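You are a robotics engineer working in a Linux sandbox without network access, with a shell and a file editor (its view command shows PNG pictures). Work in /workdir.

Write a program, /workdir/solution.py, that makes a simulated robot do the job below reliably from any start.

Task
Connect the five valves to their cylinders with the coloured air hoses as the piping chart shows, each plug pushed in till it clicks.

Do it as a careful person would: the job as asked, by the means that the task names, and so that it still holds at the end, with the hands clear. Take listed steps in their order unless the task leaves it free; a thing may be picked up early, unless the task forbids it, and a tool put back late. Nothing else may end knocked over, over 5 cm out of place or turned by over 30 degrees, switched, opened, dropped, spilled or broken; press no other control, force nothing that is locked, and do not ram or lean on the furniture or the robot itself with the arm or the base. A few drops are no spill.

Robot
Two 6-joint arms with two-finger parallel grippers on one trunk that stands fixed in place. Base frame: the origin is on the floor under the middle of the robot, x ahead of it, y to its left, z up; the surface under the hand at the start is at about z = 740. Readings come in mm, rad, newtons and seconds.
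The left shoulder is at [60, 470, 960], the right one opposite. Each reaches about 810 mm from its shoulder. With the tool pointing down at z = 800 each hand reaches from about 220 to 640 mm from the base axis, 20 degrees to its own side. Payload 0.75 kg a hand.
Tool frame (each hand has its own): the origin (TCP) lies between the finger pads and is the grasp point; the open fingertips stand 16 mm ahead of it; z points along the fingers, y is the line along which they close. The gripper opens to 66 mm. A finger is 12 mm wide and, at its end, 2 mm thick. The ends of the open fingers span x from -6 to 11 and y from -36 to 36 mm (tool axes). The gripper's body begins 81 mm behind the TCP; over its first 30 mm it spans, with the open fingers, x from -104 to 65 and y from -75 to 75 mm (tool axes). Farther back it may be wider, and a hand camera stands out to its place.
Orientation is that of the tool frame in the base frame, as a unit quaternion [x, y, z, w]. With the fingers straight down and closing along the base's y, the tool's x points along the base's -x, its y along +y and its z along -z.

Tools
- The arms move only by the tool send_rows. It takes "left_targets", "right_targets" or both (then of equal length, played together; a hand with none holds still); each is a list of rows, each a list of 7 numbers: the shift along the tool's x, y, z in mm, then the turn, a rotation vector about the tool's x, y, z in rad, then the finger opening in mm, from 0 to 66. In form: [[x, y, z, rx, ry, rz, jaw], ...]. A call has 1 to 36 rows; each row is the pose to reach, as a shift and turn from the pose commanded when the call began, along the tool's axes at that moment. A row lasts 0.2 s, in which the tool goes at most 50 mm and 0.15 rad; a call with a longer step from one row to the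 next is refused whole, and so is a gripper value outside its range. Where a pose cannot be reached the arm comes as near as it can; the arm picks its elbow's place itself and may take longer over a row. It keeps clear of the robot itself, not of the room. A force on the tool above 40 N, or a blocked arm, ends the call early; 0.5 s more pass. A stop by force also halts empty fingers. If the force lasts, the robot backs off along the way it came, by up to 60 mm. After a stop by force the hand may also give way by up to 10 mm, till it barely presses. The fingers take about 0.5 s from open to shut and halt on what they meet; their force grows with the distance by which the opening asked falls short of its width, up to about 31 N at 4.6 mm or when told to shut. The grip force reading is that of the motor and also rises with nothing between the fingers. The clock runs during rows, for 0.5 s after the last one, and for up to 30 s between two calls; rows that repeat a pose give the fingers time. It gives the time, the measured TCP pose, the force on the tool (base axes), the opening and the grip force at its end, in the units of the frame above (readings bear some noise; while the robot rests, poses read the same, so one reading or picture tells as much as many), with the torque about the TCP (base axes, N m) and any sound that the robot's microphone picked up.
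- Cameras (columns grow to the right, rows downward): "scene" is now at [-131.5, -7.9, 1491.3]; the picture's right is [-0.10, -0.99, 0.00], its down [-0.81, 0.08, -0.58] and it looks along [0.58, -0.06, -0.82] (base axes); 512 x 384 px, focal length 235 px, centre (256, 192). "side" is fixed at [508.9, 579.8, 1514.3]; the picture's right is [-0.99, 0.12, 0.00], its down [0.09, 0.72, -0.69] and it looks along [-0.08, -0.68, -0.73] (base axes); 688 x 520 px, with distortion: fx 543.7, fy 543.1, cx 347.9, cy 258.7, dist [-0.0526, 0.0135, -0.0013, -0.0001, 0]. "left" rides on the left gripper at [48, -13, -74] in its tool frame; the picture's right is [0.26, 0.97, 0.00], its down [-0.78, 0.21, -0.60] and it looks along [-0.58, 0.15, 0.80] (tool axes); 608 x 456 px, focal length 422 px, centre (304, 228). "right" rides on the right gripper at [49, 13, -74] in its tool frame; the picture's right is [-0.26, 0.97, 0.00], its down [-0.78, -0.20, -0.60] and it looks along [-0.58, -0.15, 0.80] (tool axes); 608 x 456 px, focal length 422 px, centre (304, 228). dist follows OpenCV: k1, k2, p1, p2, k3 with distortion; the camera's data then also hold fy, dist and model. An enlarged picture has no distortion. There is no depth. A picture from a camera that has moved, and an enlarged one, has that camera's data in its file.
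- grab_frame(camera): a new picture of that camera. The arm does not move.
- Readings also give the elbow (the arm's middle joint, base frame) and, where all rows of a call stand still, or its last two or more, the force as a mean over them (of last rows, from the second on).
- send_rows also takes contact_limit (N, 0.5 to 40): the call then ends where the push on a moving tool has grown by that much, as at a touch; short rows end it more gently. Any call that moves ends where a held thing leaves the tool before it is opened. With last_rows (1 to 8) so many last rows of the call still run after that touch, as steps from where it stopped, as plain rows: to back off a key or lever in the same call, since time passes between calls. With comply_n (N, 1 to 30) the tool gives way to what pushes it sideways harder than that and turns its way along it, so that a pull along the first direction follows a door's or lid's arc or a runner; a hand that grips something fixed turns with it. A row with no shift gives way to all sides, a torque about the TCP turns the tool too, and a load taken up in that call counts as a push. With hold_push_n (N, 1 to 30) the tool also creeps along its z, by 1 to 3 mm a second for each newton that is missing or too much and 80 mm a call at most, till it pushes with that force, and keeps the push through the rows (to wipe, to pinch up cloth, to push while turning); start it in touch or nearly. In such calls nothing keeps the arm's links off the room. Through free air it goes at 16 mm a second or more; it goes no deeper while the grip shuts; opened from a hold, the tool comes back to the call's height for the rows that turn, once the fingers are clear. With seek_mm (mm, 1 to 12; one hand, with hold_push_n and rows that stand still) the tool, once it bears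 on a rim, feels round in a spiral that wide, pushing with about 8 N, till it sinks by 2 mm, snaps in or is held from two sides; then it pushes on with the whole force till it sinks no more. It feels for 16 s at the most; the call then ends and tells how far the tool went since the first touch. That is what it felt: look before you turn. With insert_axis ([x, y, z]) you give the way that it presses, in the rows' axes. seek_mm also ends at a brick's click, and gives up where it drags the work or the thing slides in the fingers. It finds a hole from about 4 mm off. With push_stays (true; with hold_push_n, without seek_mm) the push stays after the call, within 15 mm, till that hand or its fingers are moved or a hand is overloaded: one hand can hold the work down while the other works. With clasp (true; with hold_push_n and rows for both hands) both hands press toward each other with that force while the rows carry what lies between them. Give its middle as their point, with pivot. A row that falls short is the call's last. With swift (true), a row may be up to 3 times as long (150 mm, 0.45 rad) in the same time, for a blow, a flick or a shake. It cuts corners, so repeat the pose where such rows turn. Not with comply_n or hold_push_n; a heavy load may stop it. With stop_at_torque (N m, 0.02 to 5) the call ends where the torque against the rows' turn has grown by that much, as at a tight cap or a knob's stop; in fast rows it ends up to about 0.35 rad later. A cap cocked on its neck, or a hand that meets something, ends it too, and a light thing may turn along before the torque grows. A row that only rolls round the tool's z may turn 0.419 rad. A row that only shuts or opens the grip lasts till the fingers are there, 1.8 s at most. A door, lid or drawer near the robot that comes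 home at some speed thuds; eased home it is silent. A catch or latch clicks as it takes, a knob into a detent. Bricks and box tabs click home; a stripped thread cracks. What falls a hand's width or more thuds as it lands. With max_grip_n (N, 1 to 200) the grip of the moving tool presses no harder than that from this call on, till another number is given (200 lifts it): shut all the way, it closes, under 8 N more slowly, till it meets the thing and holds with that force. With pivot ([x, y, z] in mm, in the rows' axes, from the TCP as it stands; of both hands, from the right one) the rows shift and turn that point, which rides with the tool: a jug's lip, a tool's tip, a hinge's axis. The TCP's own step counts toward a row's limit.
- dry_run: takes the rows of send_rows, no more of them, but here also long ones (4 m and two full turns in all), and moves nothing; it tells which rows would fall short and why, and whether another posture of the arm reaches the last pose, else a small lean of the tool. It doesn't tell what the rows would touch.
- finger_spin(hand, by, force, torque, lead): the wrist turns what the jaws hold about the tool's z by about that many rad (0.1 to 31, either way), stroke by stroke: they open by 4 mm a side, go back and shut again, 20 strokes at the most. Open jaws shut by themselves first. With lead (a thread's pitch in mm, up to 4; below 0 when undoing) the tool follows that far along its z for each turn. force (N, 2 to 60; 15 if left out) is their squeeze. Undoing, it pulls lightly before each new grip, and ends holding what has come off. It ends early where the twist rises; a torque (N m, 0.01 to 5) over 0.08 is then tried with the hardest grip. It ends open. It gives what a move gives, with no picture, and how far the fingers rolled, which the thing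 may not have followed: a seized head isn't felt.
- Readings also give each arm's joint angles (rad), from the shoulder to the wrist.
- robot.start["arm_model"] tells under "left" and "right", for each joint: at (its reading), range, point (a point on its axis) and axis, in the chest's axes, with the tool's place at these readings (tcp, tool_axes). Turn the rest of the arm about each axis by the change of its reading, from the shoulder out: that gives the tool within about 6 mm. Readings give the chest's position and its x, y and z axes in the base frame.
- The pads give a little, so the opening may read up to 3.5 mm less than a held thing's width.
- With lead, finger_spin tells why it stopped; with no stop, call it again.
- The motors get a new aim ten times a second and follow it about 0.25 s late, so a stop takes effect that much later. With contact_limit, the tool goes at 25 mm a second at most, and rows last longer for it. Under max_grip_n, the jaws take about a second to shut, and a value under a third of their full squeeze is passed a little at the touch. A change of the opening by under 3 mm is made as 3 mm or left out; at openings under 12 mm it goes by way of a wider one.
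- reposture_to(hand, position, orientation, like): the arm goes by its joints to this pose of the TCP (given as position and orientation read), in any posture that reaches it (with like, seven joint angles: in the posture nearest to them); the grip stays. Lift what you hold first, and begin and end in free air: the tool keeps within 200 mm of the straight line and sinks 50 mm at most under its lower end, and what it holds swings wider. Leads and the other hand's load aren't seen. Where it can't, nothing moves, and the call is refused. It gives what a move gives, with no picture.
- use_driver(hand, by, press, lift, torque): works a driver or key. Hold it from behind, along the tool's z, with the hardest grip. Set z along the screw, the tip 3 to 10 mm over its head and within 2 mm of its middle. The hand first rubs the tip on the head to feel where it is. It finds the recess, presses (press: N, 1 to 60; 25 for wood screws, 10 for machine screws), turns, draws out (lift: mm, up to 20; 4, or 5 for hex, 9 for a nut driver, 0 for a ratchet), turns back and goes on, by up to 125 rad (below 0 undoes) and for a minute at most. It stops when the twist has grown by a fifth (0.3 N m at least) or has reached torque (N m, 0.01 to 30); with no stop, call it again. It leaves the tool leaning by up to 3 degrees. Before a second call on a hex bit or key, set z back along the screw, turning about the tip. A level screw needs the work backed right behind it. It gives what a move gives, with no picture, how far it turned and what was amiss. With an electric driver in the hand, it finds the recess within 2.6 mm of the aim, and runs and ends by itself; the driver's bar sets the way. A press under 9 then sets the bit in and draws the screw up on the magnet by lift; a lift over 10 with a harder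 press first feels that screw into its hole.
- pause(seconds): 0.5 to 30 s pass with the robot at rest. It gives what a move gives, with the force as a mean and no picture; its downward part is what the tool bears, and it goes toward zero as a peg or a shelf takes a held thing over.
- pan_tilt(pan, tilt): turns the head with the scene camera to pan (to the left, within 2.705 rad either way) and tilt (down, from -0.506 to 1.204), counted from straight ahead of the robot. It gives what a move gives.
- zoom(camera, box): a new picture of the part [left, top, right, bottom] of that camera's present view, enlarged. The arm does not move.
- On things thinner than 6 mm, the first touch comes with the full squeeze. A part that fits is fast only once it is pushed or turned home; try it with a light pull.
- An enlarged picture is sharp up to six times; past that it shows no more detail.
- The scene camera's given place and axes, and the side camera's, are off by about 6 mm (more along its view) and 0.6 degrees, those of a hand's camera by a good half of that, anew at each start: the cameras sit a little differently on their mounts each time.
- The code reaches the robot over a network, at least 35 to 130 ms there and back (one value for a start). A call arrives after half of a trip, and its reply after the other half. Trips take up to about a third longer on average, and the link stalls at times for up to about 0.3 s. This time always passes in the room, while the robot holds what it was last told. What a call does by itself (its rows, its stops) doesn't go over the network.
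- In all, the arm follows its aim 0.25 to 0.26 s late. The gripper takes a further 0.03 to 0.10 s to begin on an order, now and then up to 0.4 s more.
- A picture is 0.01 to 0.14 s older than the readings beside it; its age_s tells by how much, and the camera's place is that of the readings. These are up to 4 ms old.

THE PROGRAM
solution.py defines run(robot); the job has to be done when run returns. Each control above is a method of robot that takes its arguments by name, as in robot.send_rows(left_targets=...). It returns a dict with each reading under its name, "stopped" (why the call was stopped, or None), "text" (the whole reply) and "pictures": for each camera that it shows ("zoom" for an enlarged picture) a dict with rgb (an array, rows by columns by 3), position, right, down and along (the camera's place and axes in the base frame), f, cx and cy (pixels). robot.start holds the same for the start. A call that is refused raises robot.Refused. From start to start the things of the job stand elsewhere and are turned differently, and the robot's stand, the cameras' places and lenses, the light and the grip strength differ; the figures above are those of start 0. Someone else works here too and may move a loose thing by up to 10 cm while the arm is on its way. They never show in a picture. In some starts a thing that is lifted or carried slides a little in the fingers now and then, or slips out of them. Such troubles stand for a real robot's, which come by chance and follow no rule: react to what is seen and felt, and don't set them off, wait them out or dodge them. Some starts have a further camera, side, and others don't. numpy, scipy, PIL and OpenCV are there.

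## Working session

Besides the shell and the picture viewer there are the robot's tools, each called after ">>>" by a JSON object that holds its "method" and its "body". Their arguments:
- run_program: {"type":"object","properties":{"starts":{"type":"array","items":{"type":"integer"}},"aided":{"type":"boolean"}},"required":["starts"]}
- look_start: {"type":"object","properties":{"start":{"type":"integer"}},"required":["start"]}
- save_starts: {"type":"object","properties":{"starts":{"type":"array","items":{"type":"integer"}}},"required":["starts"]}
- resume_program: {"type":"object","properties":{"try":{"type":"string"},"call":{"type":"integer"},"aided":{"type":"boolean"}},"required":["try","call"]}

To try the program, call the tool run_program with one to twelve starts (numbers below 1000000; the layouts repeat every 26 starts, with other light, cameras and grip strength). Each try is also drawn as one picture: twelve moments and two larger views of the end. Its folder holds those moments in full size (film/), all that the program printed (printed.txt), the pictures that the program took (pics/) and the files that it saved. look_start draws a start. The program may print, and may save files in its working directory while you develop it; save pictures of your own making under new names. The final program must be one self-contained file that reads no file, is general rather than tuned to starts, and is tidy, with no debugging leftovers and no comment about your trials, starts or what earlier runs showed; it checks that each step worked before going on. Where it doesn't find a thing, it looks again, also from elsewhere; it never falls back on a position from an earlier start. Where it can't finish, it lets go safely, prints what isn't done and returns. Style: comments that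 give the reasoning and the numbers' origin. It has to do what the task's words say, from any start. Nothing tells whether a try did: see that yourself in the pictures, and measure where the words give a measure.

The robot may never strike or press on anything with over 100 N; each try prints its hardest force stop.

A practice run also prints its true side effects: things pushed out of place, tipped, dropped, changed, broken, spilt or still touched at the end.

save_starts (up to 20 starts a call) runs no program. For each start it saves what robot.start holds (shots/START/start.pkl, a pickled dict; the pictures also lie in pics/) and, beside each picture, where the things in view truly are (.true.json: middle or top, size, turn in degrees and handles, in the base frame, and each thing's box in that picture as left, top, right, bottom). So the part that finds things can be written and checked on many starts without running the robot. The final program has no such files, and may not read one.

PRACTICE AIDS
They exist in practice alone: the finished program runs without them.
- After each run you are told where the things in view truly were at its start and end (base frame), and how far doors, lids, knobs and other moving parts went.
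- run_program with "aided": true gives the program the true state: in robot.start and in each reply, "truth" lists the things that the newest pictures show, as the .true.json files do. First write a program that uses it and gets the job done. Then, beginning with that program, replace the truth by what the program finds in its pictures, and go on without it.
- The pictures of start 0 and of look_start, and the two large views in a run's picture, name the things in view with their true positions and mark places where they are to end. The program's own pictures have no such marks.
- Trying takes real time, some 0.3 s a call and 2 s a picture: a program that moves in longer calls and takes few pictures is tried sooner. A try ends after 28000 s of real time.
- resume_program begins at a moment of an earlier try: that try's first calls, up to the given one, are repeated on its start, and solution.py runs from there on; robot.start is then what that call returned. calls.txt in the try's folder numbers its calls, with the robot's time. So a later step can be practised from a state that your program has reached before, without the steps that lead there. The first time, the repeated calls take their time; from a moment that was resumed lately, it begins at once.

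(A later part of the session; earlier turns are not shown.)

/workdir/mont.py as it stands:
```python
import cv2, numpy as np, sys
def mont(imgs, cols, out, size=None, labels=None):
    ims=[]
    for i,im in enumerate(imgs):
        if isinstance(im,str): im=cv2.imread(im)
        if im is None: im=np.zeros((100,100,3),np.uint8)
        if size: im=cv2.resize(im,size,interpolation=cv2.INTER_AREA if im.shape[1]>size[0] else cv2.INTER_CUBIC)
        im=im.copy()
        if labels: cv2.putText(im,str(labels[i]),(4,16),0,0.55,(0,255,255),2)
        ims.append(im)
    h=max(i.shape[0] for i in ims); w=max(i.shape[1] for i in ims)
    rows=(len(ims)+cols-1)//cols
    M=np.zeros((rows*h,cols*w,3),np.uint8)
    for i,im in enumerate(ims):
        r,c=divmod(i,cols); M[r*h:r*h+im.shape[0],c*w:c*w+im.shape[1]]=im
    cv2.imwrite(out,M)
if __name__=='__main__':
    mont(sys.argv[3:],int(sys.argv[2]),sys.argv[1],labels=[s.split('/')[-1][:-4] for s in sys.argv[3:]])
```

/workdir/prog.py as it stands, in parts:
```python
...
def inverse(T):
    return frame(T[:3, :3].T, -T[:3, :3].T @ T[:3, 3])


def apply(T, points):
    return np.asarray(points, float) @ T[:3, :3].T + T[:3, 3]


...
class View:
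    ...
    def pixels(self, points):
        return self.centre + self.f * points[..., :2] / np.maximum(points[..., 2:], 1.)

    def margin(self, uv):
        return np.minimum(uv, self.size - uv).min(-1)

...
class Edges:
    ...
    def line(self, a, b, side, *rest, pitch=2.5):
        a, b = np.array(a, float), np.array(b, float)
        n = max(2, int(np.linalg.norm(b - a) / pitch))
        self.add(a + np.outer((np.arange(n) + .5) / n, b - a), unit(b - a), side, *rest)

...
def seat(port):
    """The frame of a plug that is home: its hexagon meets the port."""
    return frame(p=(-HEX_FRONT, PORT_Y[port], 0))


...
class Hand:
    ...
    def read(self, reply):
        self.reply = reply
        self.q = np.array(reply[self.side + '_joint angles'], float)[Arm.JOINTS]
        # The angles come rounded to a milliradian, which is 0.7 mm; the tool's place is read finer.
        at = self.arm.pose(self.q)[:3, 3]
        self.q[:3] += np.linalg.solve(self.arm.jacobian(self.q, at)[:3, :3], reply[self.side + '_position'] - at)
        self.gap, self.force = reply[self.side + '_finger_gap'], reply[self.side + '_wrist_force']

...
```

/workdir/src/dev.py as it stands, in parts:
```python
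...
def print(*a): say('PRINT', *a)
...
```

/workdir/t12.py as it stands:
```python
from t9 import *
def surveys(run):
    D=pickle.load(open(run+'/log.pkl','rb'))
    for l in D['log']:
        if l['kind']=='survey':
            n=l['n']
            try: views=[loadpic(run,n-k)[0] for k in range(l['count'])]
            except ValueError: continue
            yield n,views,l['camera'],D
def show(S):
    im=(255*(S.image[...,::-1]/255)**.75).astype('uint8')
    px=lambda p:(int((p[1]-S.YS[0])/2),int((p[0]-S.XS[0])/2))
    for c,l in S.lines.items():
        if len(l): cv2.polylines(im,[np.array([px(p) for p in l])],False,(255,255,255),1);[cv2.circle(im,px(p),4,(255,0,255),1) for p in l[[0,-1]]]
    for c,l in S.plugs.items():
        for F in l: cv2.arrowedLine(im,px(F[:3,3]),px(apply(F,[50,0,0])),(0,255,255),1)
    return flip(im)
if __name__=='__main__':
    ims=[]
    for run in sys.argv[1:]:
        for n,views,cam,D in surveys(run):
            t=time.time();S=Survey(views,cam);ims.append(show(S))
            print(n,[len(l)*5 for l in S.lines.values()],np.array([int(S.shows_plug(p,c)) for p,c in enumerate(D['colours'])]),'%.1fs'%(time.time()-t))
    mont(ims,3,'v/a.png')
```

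View /workdir/v/a.png

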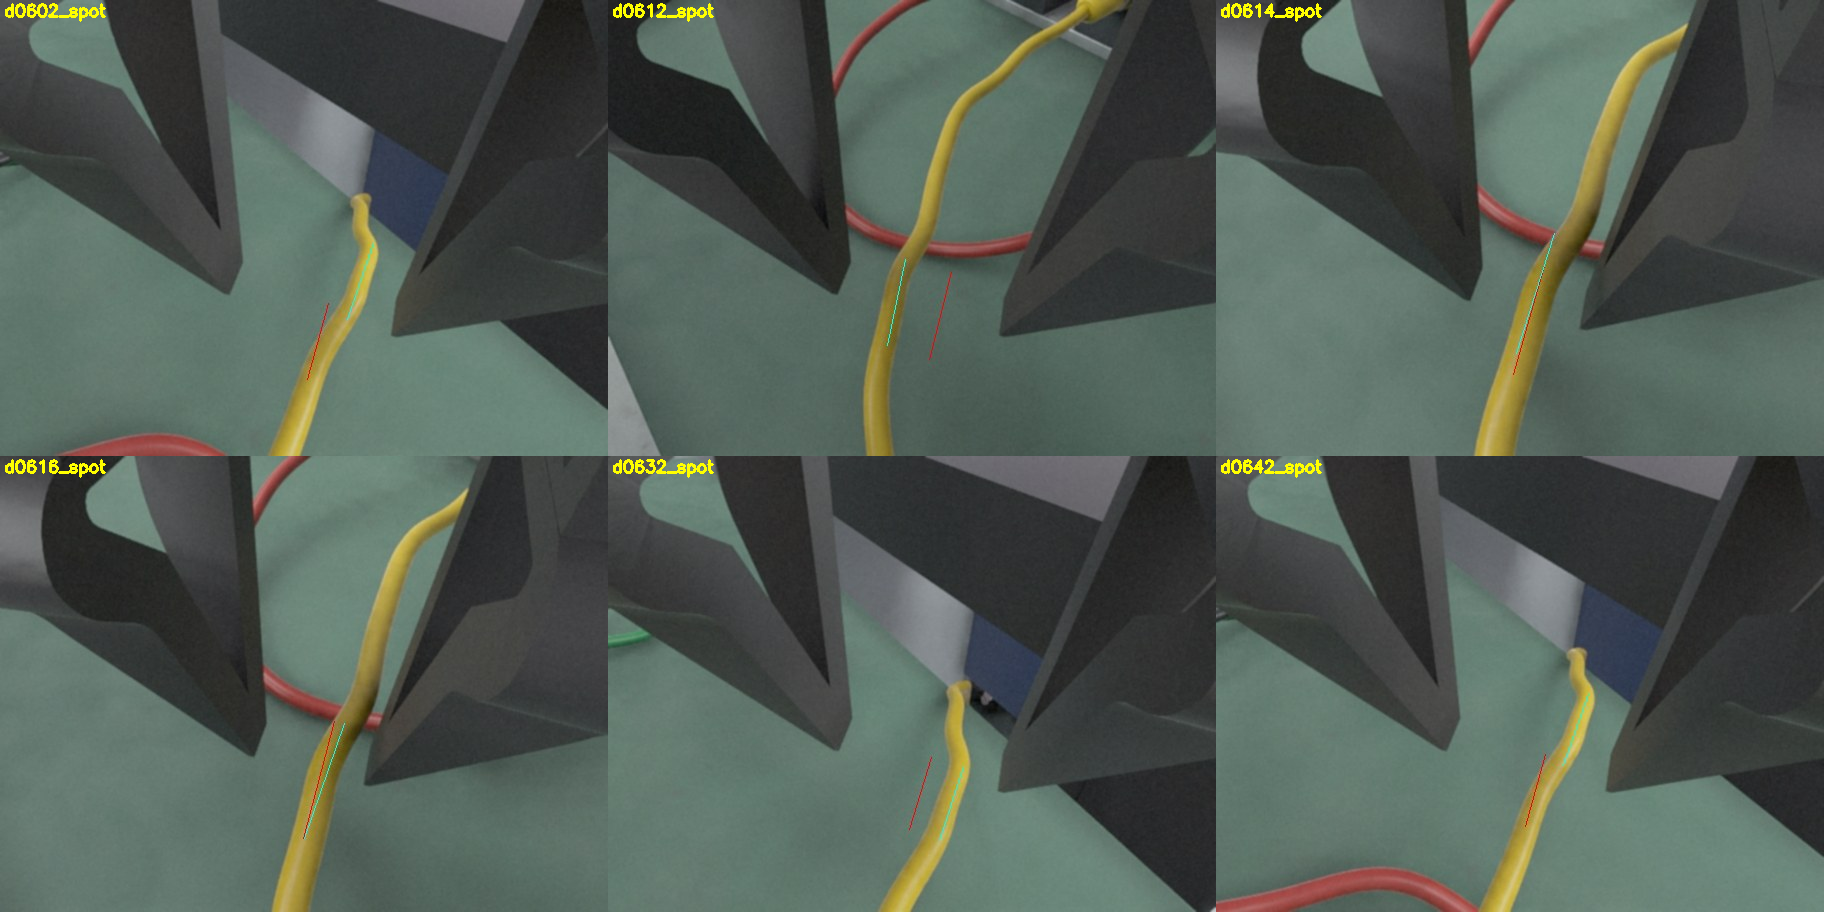

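```bash
cd /workdir && python3 mont.py v/a.png 3 runs/037_start158/d0376_survey.jpg runs/037_start158/d038[024]_spot.jpg runs/037_start158/d0378_spot.jpg runs/037_start158/d0406_survey.jpg; cat > t44.py <<'EOF'
import re,glob,numpy as np
rows=[]
for f in glob.glob('runs/03[0-7]_start*/dev.txt'):
    if '033' in f or '031' in f: continue
    L=open(f).read().split('\n');i=0
    for i,l in enumerate(L):
        if ' touch ' not in l: continue
        num=lambda s:np.array(s.split('[')[2].split(']')[0].split(),float)
        t=num(l);tips=[];stop=False;ok=False
        for m in L[i+1:i+30]:
            if 'STOPPED' in m: stop=True;break
            if 'heard: snap' in m: ok=True;break
            if ' push ' in m: break
            if '     tip' in m: tips.append(num(m))
        if not tips or t[0]>4: continue
        tips=np.array(tips);d=tips[:,1:]-t[1:]
        rows.append((np.linalg.norm(d[0]),np.linalg.norm(tips[0,1:]),d[0,1],tips[:,0].max(),ok,stop))
R=np.array(rows);print(len(R))
for col,name in ((0,'first drift'),(1,'first abs')):
  print(name)
  for a,b in zip([0,.5,1,1.5,2,2.5,3,4],[.5,1,1.5,2,2.5,3,4,99]):
    m=(R[:,col]>=a)&(R[:,col]<b);print(a,b,m.sum(),'ok',int(R[m,4].sum()),'stop',int(R[m,5].sum()),'deep fail',int(((R[m,3]>4)&(R[m,4]==0)).sum()),'down',int((R[m,2]<0).sum()))
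EOF
python3 t44.py
```

```text
973
first drift
0 0.5 472 ok 320 stop 4 deep fail 12 down 236
0.5 1 366 ok 302 stop 3 deep fail 18 down 164
1 1.5 94 ok 72 stop 4 deep fail 8 down 45
1.5 2 29 ok 12 stop 3 deep fail 7 down 23
2 2.5 5 ok 0 stop 1 deep fail 4 down 5
2.5 3 4 ok 1 stop 0 deep fail 0 down 4
3 4 2 ok 0 stop 0 deep fail 0 down 2
4 99 1 ok 0 stop 1 deep fail 1 down 1
first abs
0 0.5 453 ok 429 stop 2 deep fail 7 down 180
0.5 1 325 ok 237 stop 1 deep fail 9 down 135
1 1.5 100 ok 31 stop 3 deep fail 6 down 75
1.5 2 45 ok 5 stop 3 deep fail 11 down 40
2 2.5 20 ok 4 stop 4 deep fail 8 down 20
2.5 3 13 ok 1 stop 2 deep fail 7 down 13
3 4 8 ok 0 stop 0 deep fail 1 down 8
4 99 9 ok 0 stop 1 deep fail 1 down 9
```

View /workdir/v/a.png

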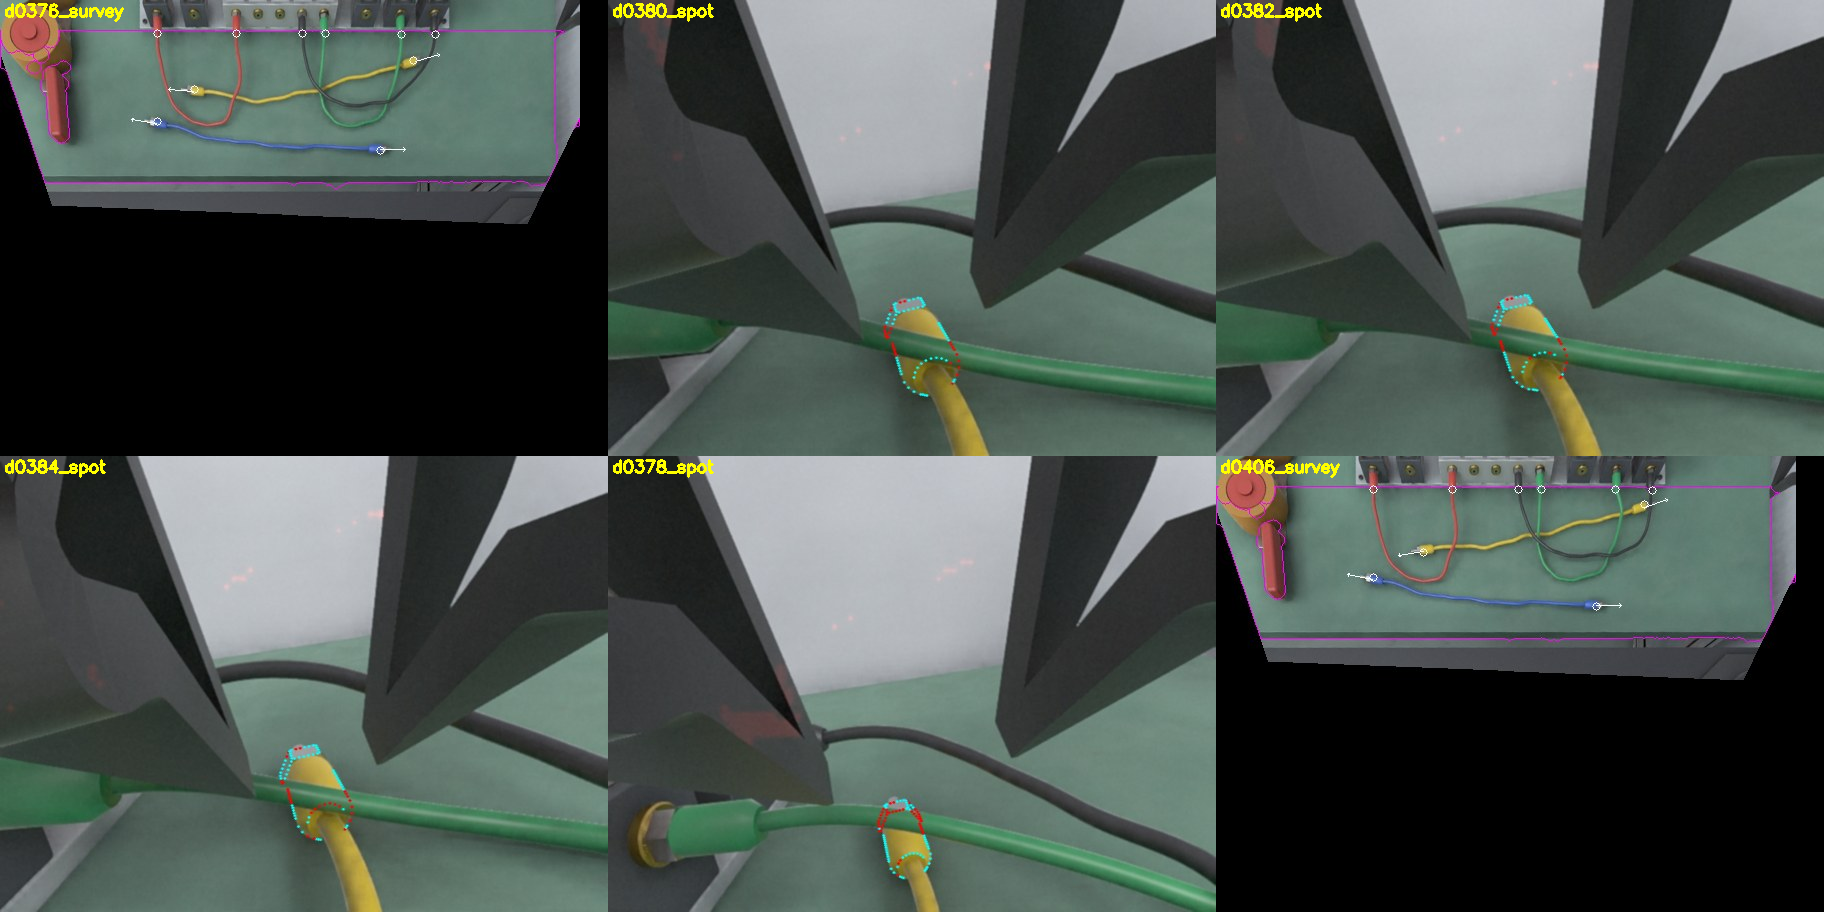

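```bash
cd /workdir && cat > t40.py <<'EOF'
from t12 import *
import sys
rows=[]
for arg in sys.argv[1:]:
    run,k=arg.split(':');S=list(surveys('runs/'+run));n,views,cam,D=S[int(k)]
    T=inverse(cam); tiles=[]
    for p in (5,9,6,8):
        P=apply(T@seat(p),[[0,0,0]])
        v=max(views,key=lambda v:v.margin(v.pixels(P)).min())
        uv=v.pixels(P)[0];K=6
        M=np.array([[1/K,0,uv[0]-.5-15],[0,1/K,uv[1]-.5-20]])
        im=cv2.warpAffine(np.uint8(np.clip(255*(v.rgb[...,::-1]/255)**.6,0,255)),M,(30*K,48*K),flags=cv2.WARP_INVERSE_MAP|cv2.INTER_CUBIC)
        for x in (-22.5,2.2,9.2):
            q=(v.pixels(apply(T@seat(p),[[x,0,7.35 if x>0 else 0]]))[0]-uv+[15,20])*K
            cv2.line(im,(0,int(q[1])),(30,int(q[1])),(0,0,255),1)
        tiles.append(im)
    rows.append(np.hstack(tiles))
rows+=[0*rows[0]]*(len(rows)%2)
cv2.imwrite('v/a.png',np.vstack([np.hstack(rows[i:i+2]) for i in range(0,len(rows),2)]))
EOF
python3 t40.py 037_start166:-1 037_start169:-1 037_start160:-1 037_start172:-1 036_start169:-1 037_start152:-3
```

```text
(no output)
```

View /workdir/v/a.png

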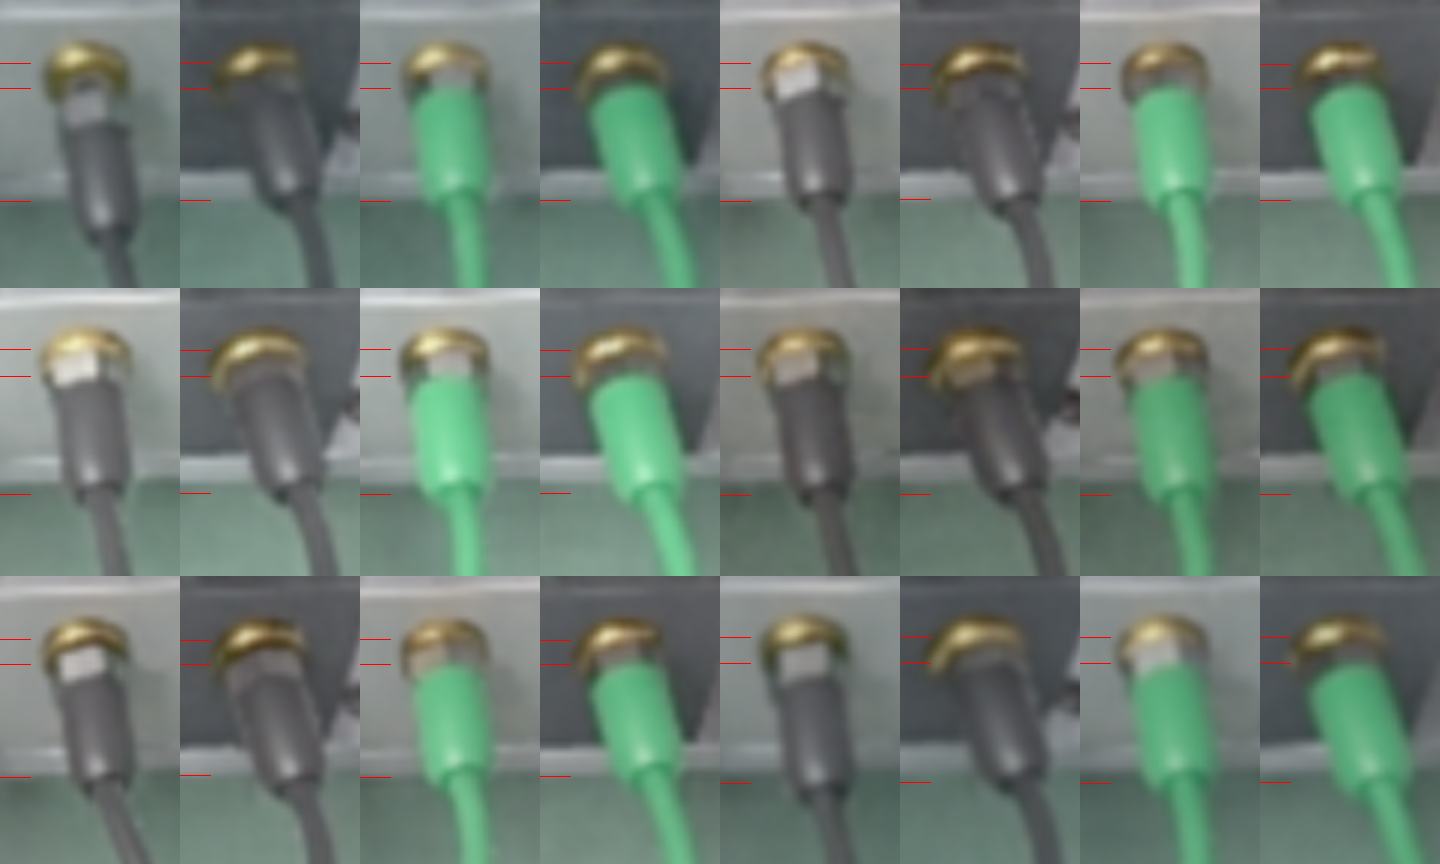

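```bash
cd /workdir && wc -l src/*.py && cat src/p7_job.py
```

```text
   126 src/dev.py
   166 src/p1_geometry.py
   197 src/p2_vision.py
   257 src/p3_models.py
   270 src/p4_scene.py
   269 src/p5_hand.py
   265 src/p6_plan.py
   777 src/p7_job.py
    29 src/x1.py
    17 src/x2.py
     2 src/x3.py
    14 src/x4.py
    12 src/x5.py
    14 src/x6.py
  2415 total


# ---------------------------------------------------------------- the job

BENCH_Z = 740.  # the height given for the work surface; the hands' cameras correct it
# Pushes in N as the joints' springs are set for them; with friction the largest reads close to the robot's 40 N stop.
FIRM_PUSH, MOST_PUSH = 14., 20.
MOST_STEPS = 60  # ten plugs take about fifteen steps; the rest is room for bad luck
HEAD_TURNS = ((-.05, .85), (-.15, .7), (.1, .95), (-.3, .8), (.25, .8))  # pan and tilt

# A port to fill, with the ways to serve it: (cost, hand, far). With `far` the hand first lifts the whole
# hose and lays it out afresh, so that its other plug comes to lie there.
Goal = collections.namedtuple('Goal', 'colour port ways')
# A hand takes a hose at `handle`, which is its plug or (`bare`) the hose itself, and either lays that down
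# at `place`, perhaps by way of the places `via`, or plugs it in. By the step `pin` the other hand helps.
Step = collections.namedtuple('Step', 'cost colour port hand grip handle bare place via far pin',
                              defaults=(False, None, (), None, None))


class Job:
    def __init__(self, robot):
        self.robot = Link(robot)
        self.hands = [Hand(self.robot, side) for side in ('left', 'right')]
        self.head_turns = list(HEAD_TURNS)
        self.colours = self.survey = self.whole = self.camera = None
        self.clicked, self.seated = set(), set()  # ports whose plug has clicked, and those where it still sits
        self.wedged = set()  # ports in which a plug has stuck short of its click
        self.history = []  # the steps so far that have not seated a plug
        self.misjudged = []  # plugs as the head's camera placed them, and as a hand's camera then found them
        self.refuges = []  # where the thing in the hand can be laid down after a setback
        self.pin = None  # the step by which a hand is holding a hose down

    # ---- getting to know the place

    @staticmethod
    def parking(hand):
        """High over the arm's own corner of the bench, out of the head camera's way (base frame)."""
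        return frame(tool_turn(-hand.sign * 10 * DEG, 10 * DEG), (330, hand.sign * 430, 1000))

    def park(self, hand):
        """Opens wide and rises before it turns, so that a hose that clings to a finger drops off."""
        hand.forget()
        try:
            hand.set_jaw(60.)
            travel(hand, hand.pose(hand.arm.angles(self.parking(hand))), self.survey, high=True)
        except Setback:
            with contextlib.suppress(Setback):
                hand.step_to(shifted(hand.pose(), 90 * Z - 30 * X))
            hand.reposture(self.parking(hand))

    def bench_views(self):
        corners = list(itertools.product((190, 620), (-560, 440), (BENCH_Z,))) + [(560, 0, BENCH_Z + 150)]
        return zoom_tiles(self.robot, self.whole, np.array(corners))

    def look_round(self):
        """Finds the rack, and reads the chart if that is still to do, with the head turned anew for each try."""
        while self.head_turns:
            pan, tilt = self.head_turns.pop(0)
            self.robot.pan_tilt(pan=pan, tilt=tilt)
            self.whole = grab(self.robot, 'scene')
            views = self.bench_views()
            found = locate_rack(views, BENCH_Z)
            if found is None:
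                continue
            rack, self.camera = found
            self.survey = Survey(views, self.camera)
            if self.colours:
                return True
            for hand in self.hands:
                hand.rack = rack
            column = self.whole.pixels(inverse(self.camera)[:3, 3])[0]
            for edges in sheets(self.whole, column)[:4]:
                self.colours = read_chart(zoom(self.robot, 'scene', edges))
                if self.colours:
                    return True
        return False

    def calibrate(self, hand):
        """Learns the arm's errors from the rack, seen first from afar and then from the sides."""
        s, middle = hand.sign, 150 if hand.sign > 0 else -170
        stands = [(-220, 0, 220, 0, 15), (-200, 0, 130, 0, 28), (-150, 150, 90, -40, 30), (-190, -110, 80, 40, 36),
                  (-260, 60, 170, -15, 25), (-230, -60, 140, 15, 30), (-160, 0, 60, 0, 40)]
        views = [hand.look()]
        for x, y, z, yaw, lean in stands:
            T = frame(tool_turn(s * yaw * DEG, lean * DEG), (x, middle + s * y, z))
            if len(hand.sightings) == 4 or hand.room(T) < .05:
                continue
            try:
                travel(hand, T, self.survey)
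            except Setback:
                continue
            view = hand.look()
            if hand.mount is None or len(views) < 4:
                views.append(view)
                if not hand.find_mount(views):
                    continue
            hand.hide_fingers(view)
            sighting = hand.sight_rack(view, middle, (80, 40, 24)[min(len(hand.sightings), 2)])
            if sighting:
                hand.learn(sighting)
            hand.forget()
            view.hidden[:] = 0
        self.park(hand)
        return len(hand.sightings) >= 2

    # ---- taking a plug and laying it down

    @staticmethod
    def spot(hand, step, expected, doubt):
        """The handle's pose by the hand's camera, or None if it does not show where it is expected."""
        view, T = hand.look(), hand.to_camera()
        hand.hide_fingers(view)
        if step.bare:
            found = find_hose(view, step.colour, T @ expected @ frame(p=(GRIP, 0, -5)))
            if found is None:
                return None
            # It is gripped as if it were a plug's sleeve, but no lower than the bench allows.
            found = inverse(T) @ found @ frame(p=(-GRIP, 0, -2))
            return shifted(found, max(0, LYING - found[2, 3]) * Z)
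        fit = fit_plug(view, step.colour, T @ level(expected), doubt)
        # A plug that seems sunk in the bench by more than the arm's error is nearer to the camera than it seems.
        plug = inverse(T) @ fit.pose
        ray = plug[:3, 3] - inverse(T)[:3, 3]
        return shifted(plug, max(0, LYING - 2 - plug[2, 3]) * ray / ray[2]) if fit.share > .55 else None

    def grasp(self, step):
        """Shuts the fingers on a plug or a hose that lies on the bench; gives the handle's pose."""
        hand, grip, handle = step.hand, step.grip, step.handle
        hand.jaw = 40.
        travel(hand, grip.poses(handle)[0], self.survey)
        seen = self.spot(hand, step, handle, spread([7, 6, 3.5], [40, 3, 5]))
        hand.jaw = OPENING
        if seen is None:
            # Another hose may cross the line of sight; from higher up it does not.
            hand.step_to(shifted(grip.poses(handle)[1], 45 * Z))
            seen = self.spot(hand, step, handle, spread([7, 6, 3.5], [40, 5, 7]))
        if seen is None:
            raise Setback('it is not where it was')
        for _ in range(3):
            handle = seen
            if grip.cost(hand, handle, self.survey, -4) is None:
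                self.misjudged.append((step.handle, lying(handle[:2, 3], heading(handle))))
                raise Setback('it lies awkwardly')
            hand.step_to(grip.poses(handle)[1])
            seen = self.spot(hand, step, handle, spread([3.5, 2.5, 2], [40, 2, 2.5]))
            if seen is None:
                break
            off = numbers(inverse(hand.pose()) @ grip.poses(seen)[1])
            if np.linalg.norm(off[:3]) < 7 and np.linalg.norm(off[3:]) < 5 * DEG:
                handle = seen
                break
        goal = grip.poses(handle)[2]
        # In a rolled grip the lower finger, standing open, meets the bench early.
        floor = shifted(goal, (OPENING - 14) / 2 * abs(np.sin(grip.roll)) * Z)
        hand.step_to(shifted(floor, 13 * Z))
        hand.sink(floor[:3, 3], (7, 2.5, .5, -1.5))  # the last 1.5 mm make sure that the fingertips are at the bench
        if hand.pose()[2, 3] - goal[2, 3] > 3.5:
            # A fingertip may stand on something beside the plug; nearer the plug it slips down between the two.
            hand.set_jaw(11. if step.bare else 19.)
            hand.sink(goal[:3, 3], (0, 0, 0))
            if hand.pose()[2, 3] - goal[2, 3] > 4.5:
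                raise Setback('something is in the way of a finger')
        hand.set_jaw(0.)
        self.check_grip(step)
        return handle

    def take(self, step):
        """Grips a plug or a hose and lifts it."""
        hand, handle = step.hand, self.grasp(step)
        hand.held, self.refuges = centred(inverse(hand.pose()) @ handle), [handle]
        if step.port in self.wedged:
            self.refuges = self.places_before(step)
            return
        nipple, survey = apply(handle, 18 * X), self.survey
        if not step.bare and min(survey.near(nipple, set(COLOURS) - {step.colour}),
                                 survey.value(survey.things, nipple[None])[0] - 10) < 20:
            # Whatever lies over the nipple would be lifted with it, so the plug is first drawn out flat.
            hand.step_to(shifted(hand.pose(), 2 * Z - 28 * level(handle)[:3, 0]))
        hand.step_to(shifted(hand.pose(), 45 * Z))
        self.check_grip(step)

    @staticmethod
    def check_grip(step):
        """The pads give by some 1.5 mm on the 15 mm sleeve. A hose that rests on others sits higher, where they part."""
        least, most = (.6, 7.2) if step.bare else (11.2, 16.2)
        if not least < step.hand.gap < most:
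            raise Setback('the fingers shut to %.0f mm' % step.hand.gap)

    def feel(self, hand, view, colour, search):
        """Sees how the plug lies in the fingers; it searches if told to, or if the plug seems to have slid."""
        hidden, view.hidden = view.hidden, np.zeros_like(view.hidden)
        hand.hide_fingers(view, (-hand.sign,), 2)
        # Against the rack the plug's outline is too unsure to tell its distance any better.
        ray = unit(inverse(hand.mount @ hand.held)[:3, 3])
        flat = np.eye(6) - .8 * np.outer(np.r_[ray, 0, 0, 0], np.r_[ray, 0, 0, 0])
        fit = fit_plug(view, colour, hand.mount @ hand.held, flat @ spread([.3, .15, .3], [1, .5, .25]) @ flat, False)
        if search or fit.share < hand.clarity - .15:
            other = fit_plug(view, colour, hand.mount @ centred(hand.held), spread([3.5, .4, 2.5], [40, 4, .7]))
            if other.share > fit.share + .1 or not hand.clarity:
                fit = other
            hand.clarity = fit.share
        view.hidden = hidden
        if fit.share < .4:
            raise Setback('the plug does not show in the fingers')
        hand.held = inverse(hand.mount) @ fit.pose

    def lay_down(self, step, place, via=()):
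        """Lays what the hand holds at a place on the bench."""
        hand, T = step.hand, step.grip.poses(place)[2]
        for stop in via:
            hand.step_to(step.grip.poses(stop)[2], .4)
        if not via:
            travel(hand, shifted(T, 30 * Z), self.survey, hand.held, .6)
        hand.step_to(shifted(T, 12 * Z))
        hand.sink(T[:3, 3], (6, 2.5))
        self.let_go(step)

    @staticmethod
    def let_go(step):
        step.hand.held = None
        step.hand.set_jaw(OPENING + 9 * step.bare + 19 * bool(step.via))  # a bent hose would wedge in a narrow gap
        step.hand.step_to(shifted(step.hand.pose(), 45 * Z - 10 * X))

    def places_before(self, step):
        """Places for a plug on the bench before its port, the least crowded first."""
        s = step.hand.sign
        places = [lying((x, PORT_Y[step.port] + s * dy), -s * turn * DEG)
                  for turn in (70, 35) for x in (-150, -190, -120) for dy in (0, -40, 40)]
        return sorted(places, key=lambda place: self.crowding(step.colour, place, 10))

    def unpin(self):
        if self.pin:
            pin, self.pin = self.pin, None
            with contextlib.suppress(Setback):
                self.let_go(pin)
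            self.park(pin.hand)

    def pay_out(self, step):
        """Draws the hose up out of all the others, and lays it on top of them from `far` toward its port.

        So its second plug comes to lie where it is easy to take, and no finished loop can trap it.
        """
        hand = step.hand
        stages = lowering(hand, hand.held, step.port, step.far, self.survey)
        if stages is None:
            raise Setback('the hose cannot be laid out with this grip')
        top, *downward = stages
        for stage in hoisting(hand, hand.held, step.handle, top, self.survey):
            travel(hand, carrying(hand.held, stage), self.survey, hand.held, .5)
            if stage[2] > HANG - 1:
                self.unpin()
        self.robot.pause(seconds=2)  # for the swing to die down
        self.refuges = self.places_before(step) + self.refuges
        for stage in downward:
            travel(hand, carrying(hand.held, stage), self.survey, hand.held, .4)

    # ---- plugging it in

    def align(self, hand, colour, port, search=False, wide=0):
        """Places both the plug and the port by one picture."""
        view = hand.look()
        self.feel(hand, view, colour, search)
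        hand.hide_fingers(view)
        view.hide(apply(hand.mount @ hand.held, PLUG_HULL), 3)
        for other in self.seated:
            view.hide(apply(hand.to_camera() @ seat(other), PLUG_HULL), 5)
        return hand.sight_rack(view, PORT_Y[port], wide)

    @staticmethod
    def tip(hand, port):
        return apply(hand.pose() @ hand.held, TIP * X) - PORT_Y[port] * Y

    def approach(self, hand, colour, port, aim):
        """Brings the tip up to the port's face at the point `aim` (y, z), without a joint reversing.

        Gives the aim's lead and where the tip touches, or None if the plug has turned in the fingers.
        """
        for x in (-34, -25, -18, -12, -7.5, -4, -1.5, 1):
            tip = self.tip(hand, port)
            step = x - tip[0]
            if step > .7:
                hand.glide(np.r_[step, np.clip(.8 * (aim - tip[1:]), -.45 * step, .45 * step)])
            if x in (-18, -7.5):
                before = hand.held[:3, 0]
                self.align(hand, colour, port)
                if hand.held[:3, 0] @ before < np.cos(2.5 * DEG):
                    return None
            if x == -1.5:
                lead, touch = hand.aim - hand.q, self.tip(hand, port)[1:]
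        return lead, touch

    def push(self, hand, port, roll, lead, patience, most=MOST_PUSH):
        """Pushes along the port's axis, harder whenever the plug stalls, until it clicks.

        A tip that has not sunk in at `patience` newtons has missed the bore. The latch takes
        up to 3 mm short of the port's face, so one more push follows the click.
< truncated lines 313-527 >
...e) + turn * DEG)
            shift = place[:3, 3] - handle[:3, 3]
            onward = shift @ handle[:3, 0]
            if ahead:  # what is ahead of the fingers is pushed, or else trails after them
                way = unit(end + max(0, onward) * handle[:3, 0] - place[:3, 3])
                plug = lying(place[:3, 3] + ahead * way, bearing(way))
            if (np.linalg.norm(shift) > least_way
                    and all(.45 * reach < np.linalg.norm(place[:3, 3] - anchor) < reach for anchor in anchors)):
                # Turning is dear, since the hose springs most of the way back; and pushed, it buckles.
                pushed = max(0, -onward)
                cost = np.linalg.norm(shift) / 4 + abs(turn) + pushed / 4 + max(0, pushed - 80)
                if pushed and not anchors:  # or else its other end slides on, and must stay on the bench
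                    cost += 400 * (self.survey.room(tail[0] + pushed * unit(tail[0] - tail[-1])) < 25)
                options.append((cost, place, plug))
        return self.laying(goal, handle, options, ahead > 0)

    def sliding(self, goal, handle, line):
        """The step that slides a loose hose lengthwise by one plug, to free the other one at the start of `line`."""
        options = []
        for drawn in (-80, -55, 45, 70, 100, 140):
            along = drawn - hidden_length(line)
            i = int(np.clip(along / 5, 0, len(line) - 9))
            way = unit(line[i] - line[i + 8])
            plug = lying(line[i] - min(along, 0) * way, bearing(way))
            options.append((max(drawn / 4, -drawn / 2), handle @ frame(p=drawn * X), plug))
        step = self.laying(goal, handle, options)
        burden = 20 + 100 * self.crowding(goal.colour, handle) + self.repeats(goal.colour, handle, True)
        return step and step._replace(cost=step.cost + burden)

    def bare_handles(self, colour, line, indices):
        """Places at which a hand can grip a hose itself, as (cost, index in its line, handle)."""
        for i in indices:
            handle = lying(line[i], bearing(line[i - 3] - line[i + 3])) @ frame(p=-GRIP * X)
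            if any(best_grip(HOSE_GRIPS, hand, handle, self.survey) for hand in self.hands):
                # Near the rack a hose may hang in the air, where the head camera misplaces it.
                yield (150 * self.crowding(colour, handle, 5) + max(0, line[i, 0] + 60)
                       + self.repeats(colour, handle, True)), i, handle

    def tugging(self, goal, line):
        """The step that frees a plug by its hose: from under others, off the rack or up over the bench's edge."""
        handles = self.bare_handles(goal.colour, line, range(10, min(len(line) - 25, 50), 3))
        for cost, i, handle in sorted(handles, key=lambda h: h[0] + h[1])[:4]:
            step = self.moving(goal, handle, 5 * i + hidden_length(line))
            if step:
                return step._replace(cost=step.cost + cost + i + 40)
        return None

    def swinging(self, goal, line):
        """The step that lays a half connected hose out toward its empty port, wherever its plug is now."""
        steps = []
        for anchor in self.seated.intersection(self.ports(goal.colour)):
            indices = range(max(4, len(line) - 66), len(line) - 36, 2)  # 180 to 330 mm from the port
            for cost, i, handle in self.bare_handles(goal.colour, line, indices):
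                along = 5 * (len(line) - 1 - i) + np.linalg.norm(line[-1, :2] - (0, PORT_Y[anchor]))
                *via, place = quarter_turn(handle, anchor, np.sign(anchor - goal.port), along)
                cost += 170 + abs(along - 270) / 2 + 3 * max(0, 20 - self.survey.room(line[i]))
                for hand, grip in itertools.product(self.hands, HOSE_GRIPS):
                    costs = [grip.cost(hand, stop, self.survey) for stop in (handle, *via[:3], place)]
                    if None not in costs:
                        steps.append(Step(cost + max(costs), *goal[:2], hand, grip, handle, True, place, via))
        return cheapest(steps)

    def earlier(self, colour, handle):
        """The steps that have gripped a hose near a place before."""
        return [step for step in self.history
                if step.colour == colour and np.linalg.norm(step.handle[:3, 3] - handle[:3, 3]) < 25]

    def repeats(self, colour, handle, moves):
        """What it costs to grip a hose where a step of the same kind has gripped it before."""
        return sum(80 for step in self.earlier(colour, handle) if (step.place is not None) == moves)

    def step_for(self, goal, ends, extra=0.):
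        """The cheapest way to bring one of some ends to a port; roundabout ones are worked out only if they can win."""
        if not goal.ways:
            return None
        plugs, steps = [plug for plug, _ in ends if plug is not None], []
        for way, least, weight in ((self.direct, 0, 130), (self.moving, 40, 70)):
            for plug in plugs:
                burden = weight * self.crowding(goal.colour, plug) + self.repeats(goal.colour, plug, least > 0)
                if not any(step.cost < least + burden for step in steps) and (step := way(goal, plug)):
                    steps.append(step._replace(cost=step.cost + burden))
        if not any(step.cost < 110 for step in steps):
            steps += [way(goal, line) for _, line in ends for way in (self.tugging, self.swinging)]
            steps += [self.sliding(goal, plug, line) for (plug, _), (_, line) in itertools.permutations(ends, 2)
                      if plug is not None]
        step = cheapest(steps)
        extra += 50 * max(0, sum(earlier.port == goal.port for earlier in self.history) - 2)
        return step and step._replace(cost=step.cost + extra)

    def pinned(self, step):
        """A step for a loose hose, made safe against the loose hoses on top of it, or else made dear.

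        They would be lifted along and might fall off the bench. It is best to connect them first, but hoses
        that are twisted together cover each other; then the other hand holds one down during the lift.
        """
        covers = [c for c in self.survey.over[step.colour] if len(self.empty_ports(c)) == 2]
        pins, helper = [], next(hand for hand in self.hands if hand is not step.hand)
        for colour in covers if step.far is not None else []:
            line = self.survey.lines[colour]
            handles = [(130 * self.crowding(colour, plug) + self.repeats(colour, plug, False), plug, False)
                       for plug, _ in self.loose_ends(colour) if plug is not None]
            handles += [(cost + 60, handle, True)
                        for cost, _, handle in self.bare_handles(colour, line, range(10, len(line) - 10, 6))]
            for cost, handle, bare in handles:
                if helper.sign * (handle[1, 3] - step.handle[1, 3]) > 250:  # a gripper is 150 mm wide
                    if grip := best_grip(HOSE_GRIPS if bare else MOVING_GRIPS, helper, handle, self.survey):
                        pins.append(Step(cost + grip[0], colour, None, helper, grip[1], handle, bare))
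        pin = cheapest(pins)
        unheld = len(covers) - (pin is not None or step.place is not None)
        return step._replace(pin=pin, cost=step.cost + 200 * len(covers) + 400 * max(0, unheld))

    def first_step(self, colour):
        """The step that begins a loose hose.

        If no hand can lift it, it is drawn along the bench: each end to the port on its own side, or it would kink.
        """
        ports, ends = self.empty_ports(colour), self.loose_ends(colour)
        steps = [self.step_for(Goal(colour, port, self.high_ways(colour, port, other)), ends)
                 for port, other in (ports, ports[::-1])]
        if len(ends) == 2 and not any(step and step.cost < 220 for step in steps):
            ends.sort(key=lambda end: -end[1][0, 1])
            for port, end, side in zip(ports, ends, (1, -1)):
                # A hose whose other end lies straight before the port springs out over the bench's edge.
                risk = max(0, 300 - side * (PORT_Y[port] - end[1][-1, 1]))
                steps.append(self.step_for(Goal(colour, port, self.low_ways(port)), [end], 220 + risk))
        return cheapest(map(self.pinned, filter(None, steps)))

    def regripping(self, port, short):
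        """The step that grips a plug afresh which stands so many mm short of home; three tries are allowed."""
        plug, colour = shifted(seat(port), -short * X), self.colours[port]
        steps = [Step(cost + grip[0], colour, port, hand, grip[1], plug) for cost, hand, _ in self.low_ways(port)
                 if (grip := best_grip(PLUGGING_GRIPS, hand, plug, self.survey, -3))]
        return cheapest(steps) if len(self.earlier(colour, plug)) < 3 else None

    def standing_out(self):
        """The ports whose plug is not quite home, with the mm that it lacks; a pull on its hose does that.

        The head camera tells it to 0.3 mm once the error that all ten have in common is taken off.
        """
        depths = [self.survey.plug_depth(port, colour) for port, colour in enumerate(self.colours)]
        return {port: short for port, short in enumerate(np.median(depths) - depths) if short > 1.1}

    def next_step(self):
        """The next step: a hose that is begun is finished, or else the easiest one is begun.

        The one nearest the rack comes first, since the others' loops would cover it, and close to the rack
        their plugs would shut it in for good. So does one that lies across many others.
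        """
        if len(self.seated) == len(PORTS):
            return cheapest(itertools.starmap(self.regripping, self.standing_out().items()))
        # A plug wedges where the latch begins, 5 mm short. A new grip takes off the strain that made it stick.
        if step := cheapest(self.regripping(port, 5) for port in self.wedged):
            return step
        self.wedged, steps = set(), []
        for colour in COLOURS:
            ports = self.empty_ports(colour)
            if len(ports) == 1:
                goal = Goal(colour, ports[0], self.low_ways(ports[0]))
                steps.append(self.step_for(goal, self.loose_ends(colour), -200))
            elif ports and (step := self.first_step(colour)):
                depth = -self.survey.lines[colour][:, 0].mean()
                begun = any(earlier.colour == colour and earlier.port is not None for earlier in self.history[-1:])
                under = sum(colour in self.survey.over[c] for c in COLOURS if len(self.empty_ports(c)) == 2)
                steps.append(step._replace(cost=step.cost + depth - 5 * max(0, 80 - depth) - 120 * begun - 60 * under))
        return cheapest(steps)

    # ---- doing it

    def recover(self, step):
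        """After a setback: takes the force off, and lays down what the hand holds."""
        hand = step.hand
        with contextlib.suppress(Setback):
            hand.relax()
        if step.port in self.seated | self.wedged:
            with contextlib.suppress(Setback):
                return self.leave_port(hand)
        if hand.held is not None and hand.gap > .6:
            if np.linalg.norm(self.tip(hand, step.port)) < 90:
                with contextlib.suppress(Setback):
                    hand.step_to(shifted(hand.pose(), -20 * X))
            for place in [p for p in self.refuges if step.grip.cost(hand, p, self.survey, -4) is not None][:2]:
                with contextlib.suppress(Setback):
                    return self.lay_down(step, place)
        with contextlib.suppress(Setback):
            self.let_go(step)

    def carry_out(self, step):
        doing, self.pin, seated = step.pin, step.pin, len(self.seated)
        try:
            if self.pin:
                self.grasp(self.pin)
            doing = step
            if step.port in self.seated:
                self.press_home(step)
            elif step.place is None:
                self.take(step)
                self.plug_in(step)
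            else:
                self.take(step)
                self.lay_down(step, step.place, step.via)
        except (Setback, np.linalg.LinAlgError) as setback:
            print('Setback with the %s hose: %s' % (doing.colour, setback))
            self.recover(doing)
        if len(self.seated) == seated:
            self.history.append(doing)
        self.unpin()
        self.park(doing.hand)

    def check_ports(self):
        """Looks at the bench afresh. A port counts as empty again if it looks so and its hose bears that out."""
        survey = self.survey = Survey(self.bench_views(), self.camera)
        self.seated, filled = set(self.clicked), self.clicked | self.wedged
        for port in filled:
            colour = self.colours[port]
            astray = (len(survey.plugs[colour]) > len(set(self.ports(colour)) - filled)
                      or survey.near(np.array([-10, PORT_Y[port], LYING]), [colour]) > 30)
            if astray and not survey.shows_plug(port, colour):
                self.seated.discard(port)
                self.wedged.discard(port)

    def work(self):
        for hand in self.hands:
            hand.reposture(self.parking(hand))
        if not self.look_round():
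            raise Setback('the rack or the chart cannot be made out')
        for hand in self.hands:
            if not self.calibrate(hand):
                raise Setback('the %s hand does not see the rack' % hand.side)
        for _ in range(MOST_STEPS):
            self.check_ports()
            if step := self.next_step():
                self.carry_out(step)
            elif len(self.seated) == len(PORTS):
                for port, short in self.standing_out().items():
                    print('The plug in %s has clicked, but stays %.0f mm short of home.' % (PORTS[port], short))
                return
            elif not self.look_round():
                raise Setback('no loose plug can be seen or reached')
        self.check_ports()


def hidden_length(line):
    """How much of a hose is missing from its line, as when an end hangs over the bench's edge."""
    return np.clip(HOSE_LENGTH - 5 * len(line), 0, 180)


def cheapest(steps):
    return min(filter(None, steps), key=lambda step: step.cost, default=None)


def next_try(misses):
    """The likeliest place of the bore (y, z), given where the tip has met the face."""
    places = np.mgrid[-4:4.1:.25, -4:4.1:.25].reshape(2, -1).T
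    odds = (1 + (places ** 2).sum(1) / 1.5) ** -2
    for miss in misses:
        odds *= 1 - .85 * np.exp(-(((places - miss) ** 2).sum(1) / .9) ** 2)
    return places[cv2.GaussianBlur(odds.reshape(33, 33), (0, 0), 2).argmax()]


def run(robot):
    job = Job(robot)
    try:
        job.work()
    except Setback as setback:
        print('Stopped: %s' % setback)
    empty = [name for port, name in enumerate(PORTS) if port not in job.seated]
    print('Not connected: ' + ', '.join(empty) if empty else 'All ten plugs have clicked into their ports.')
```

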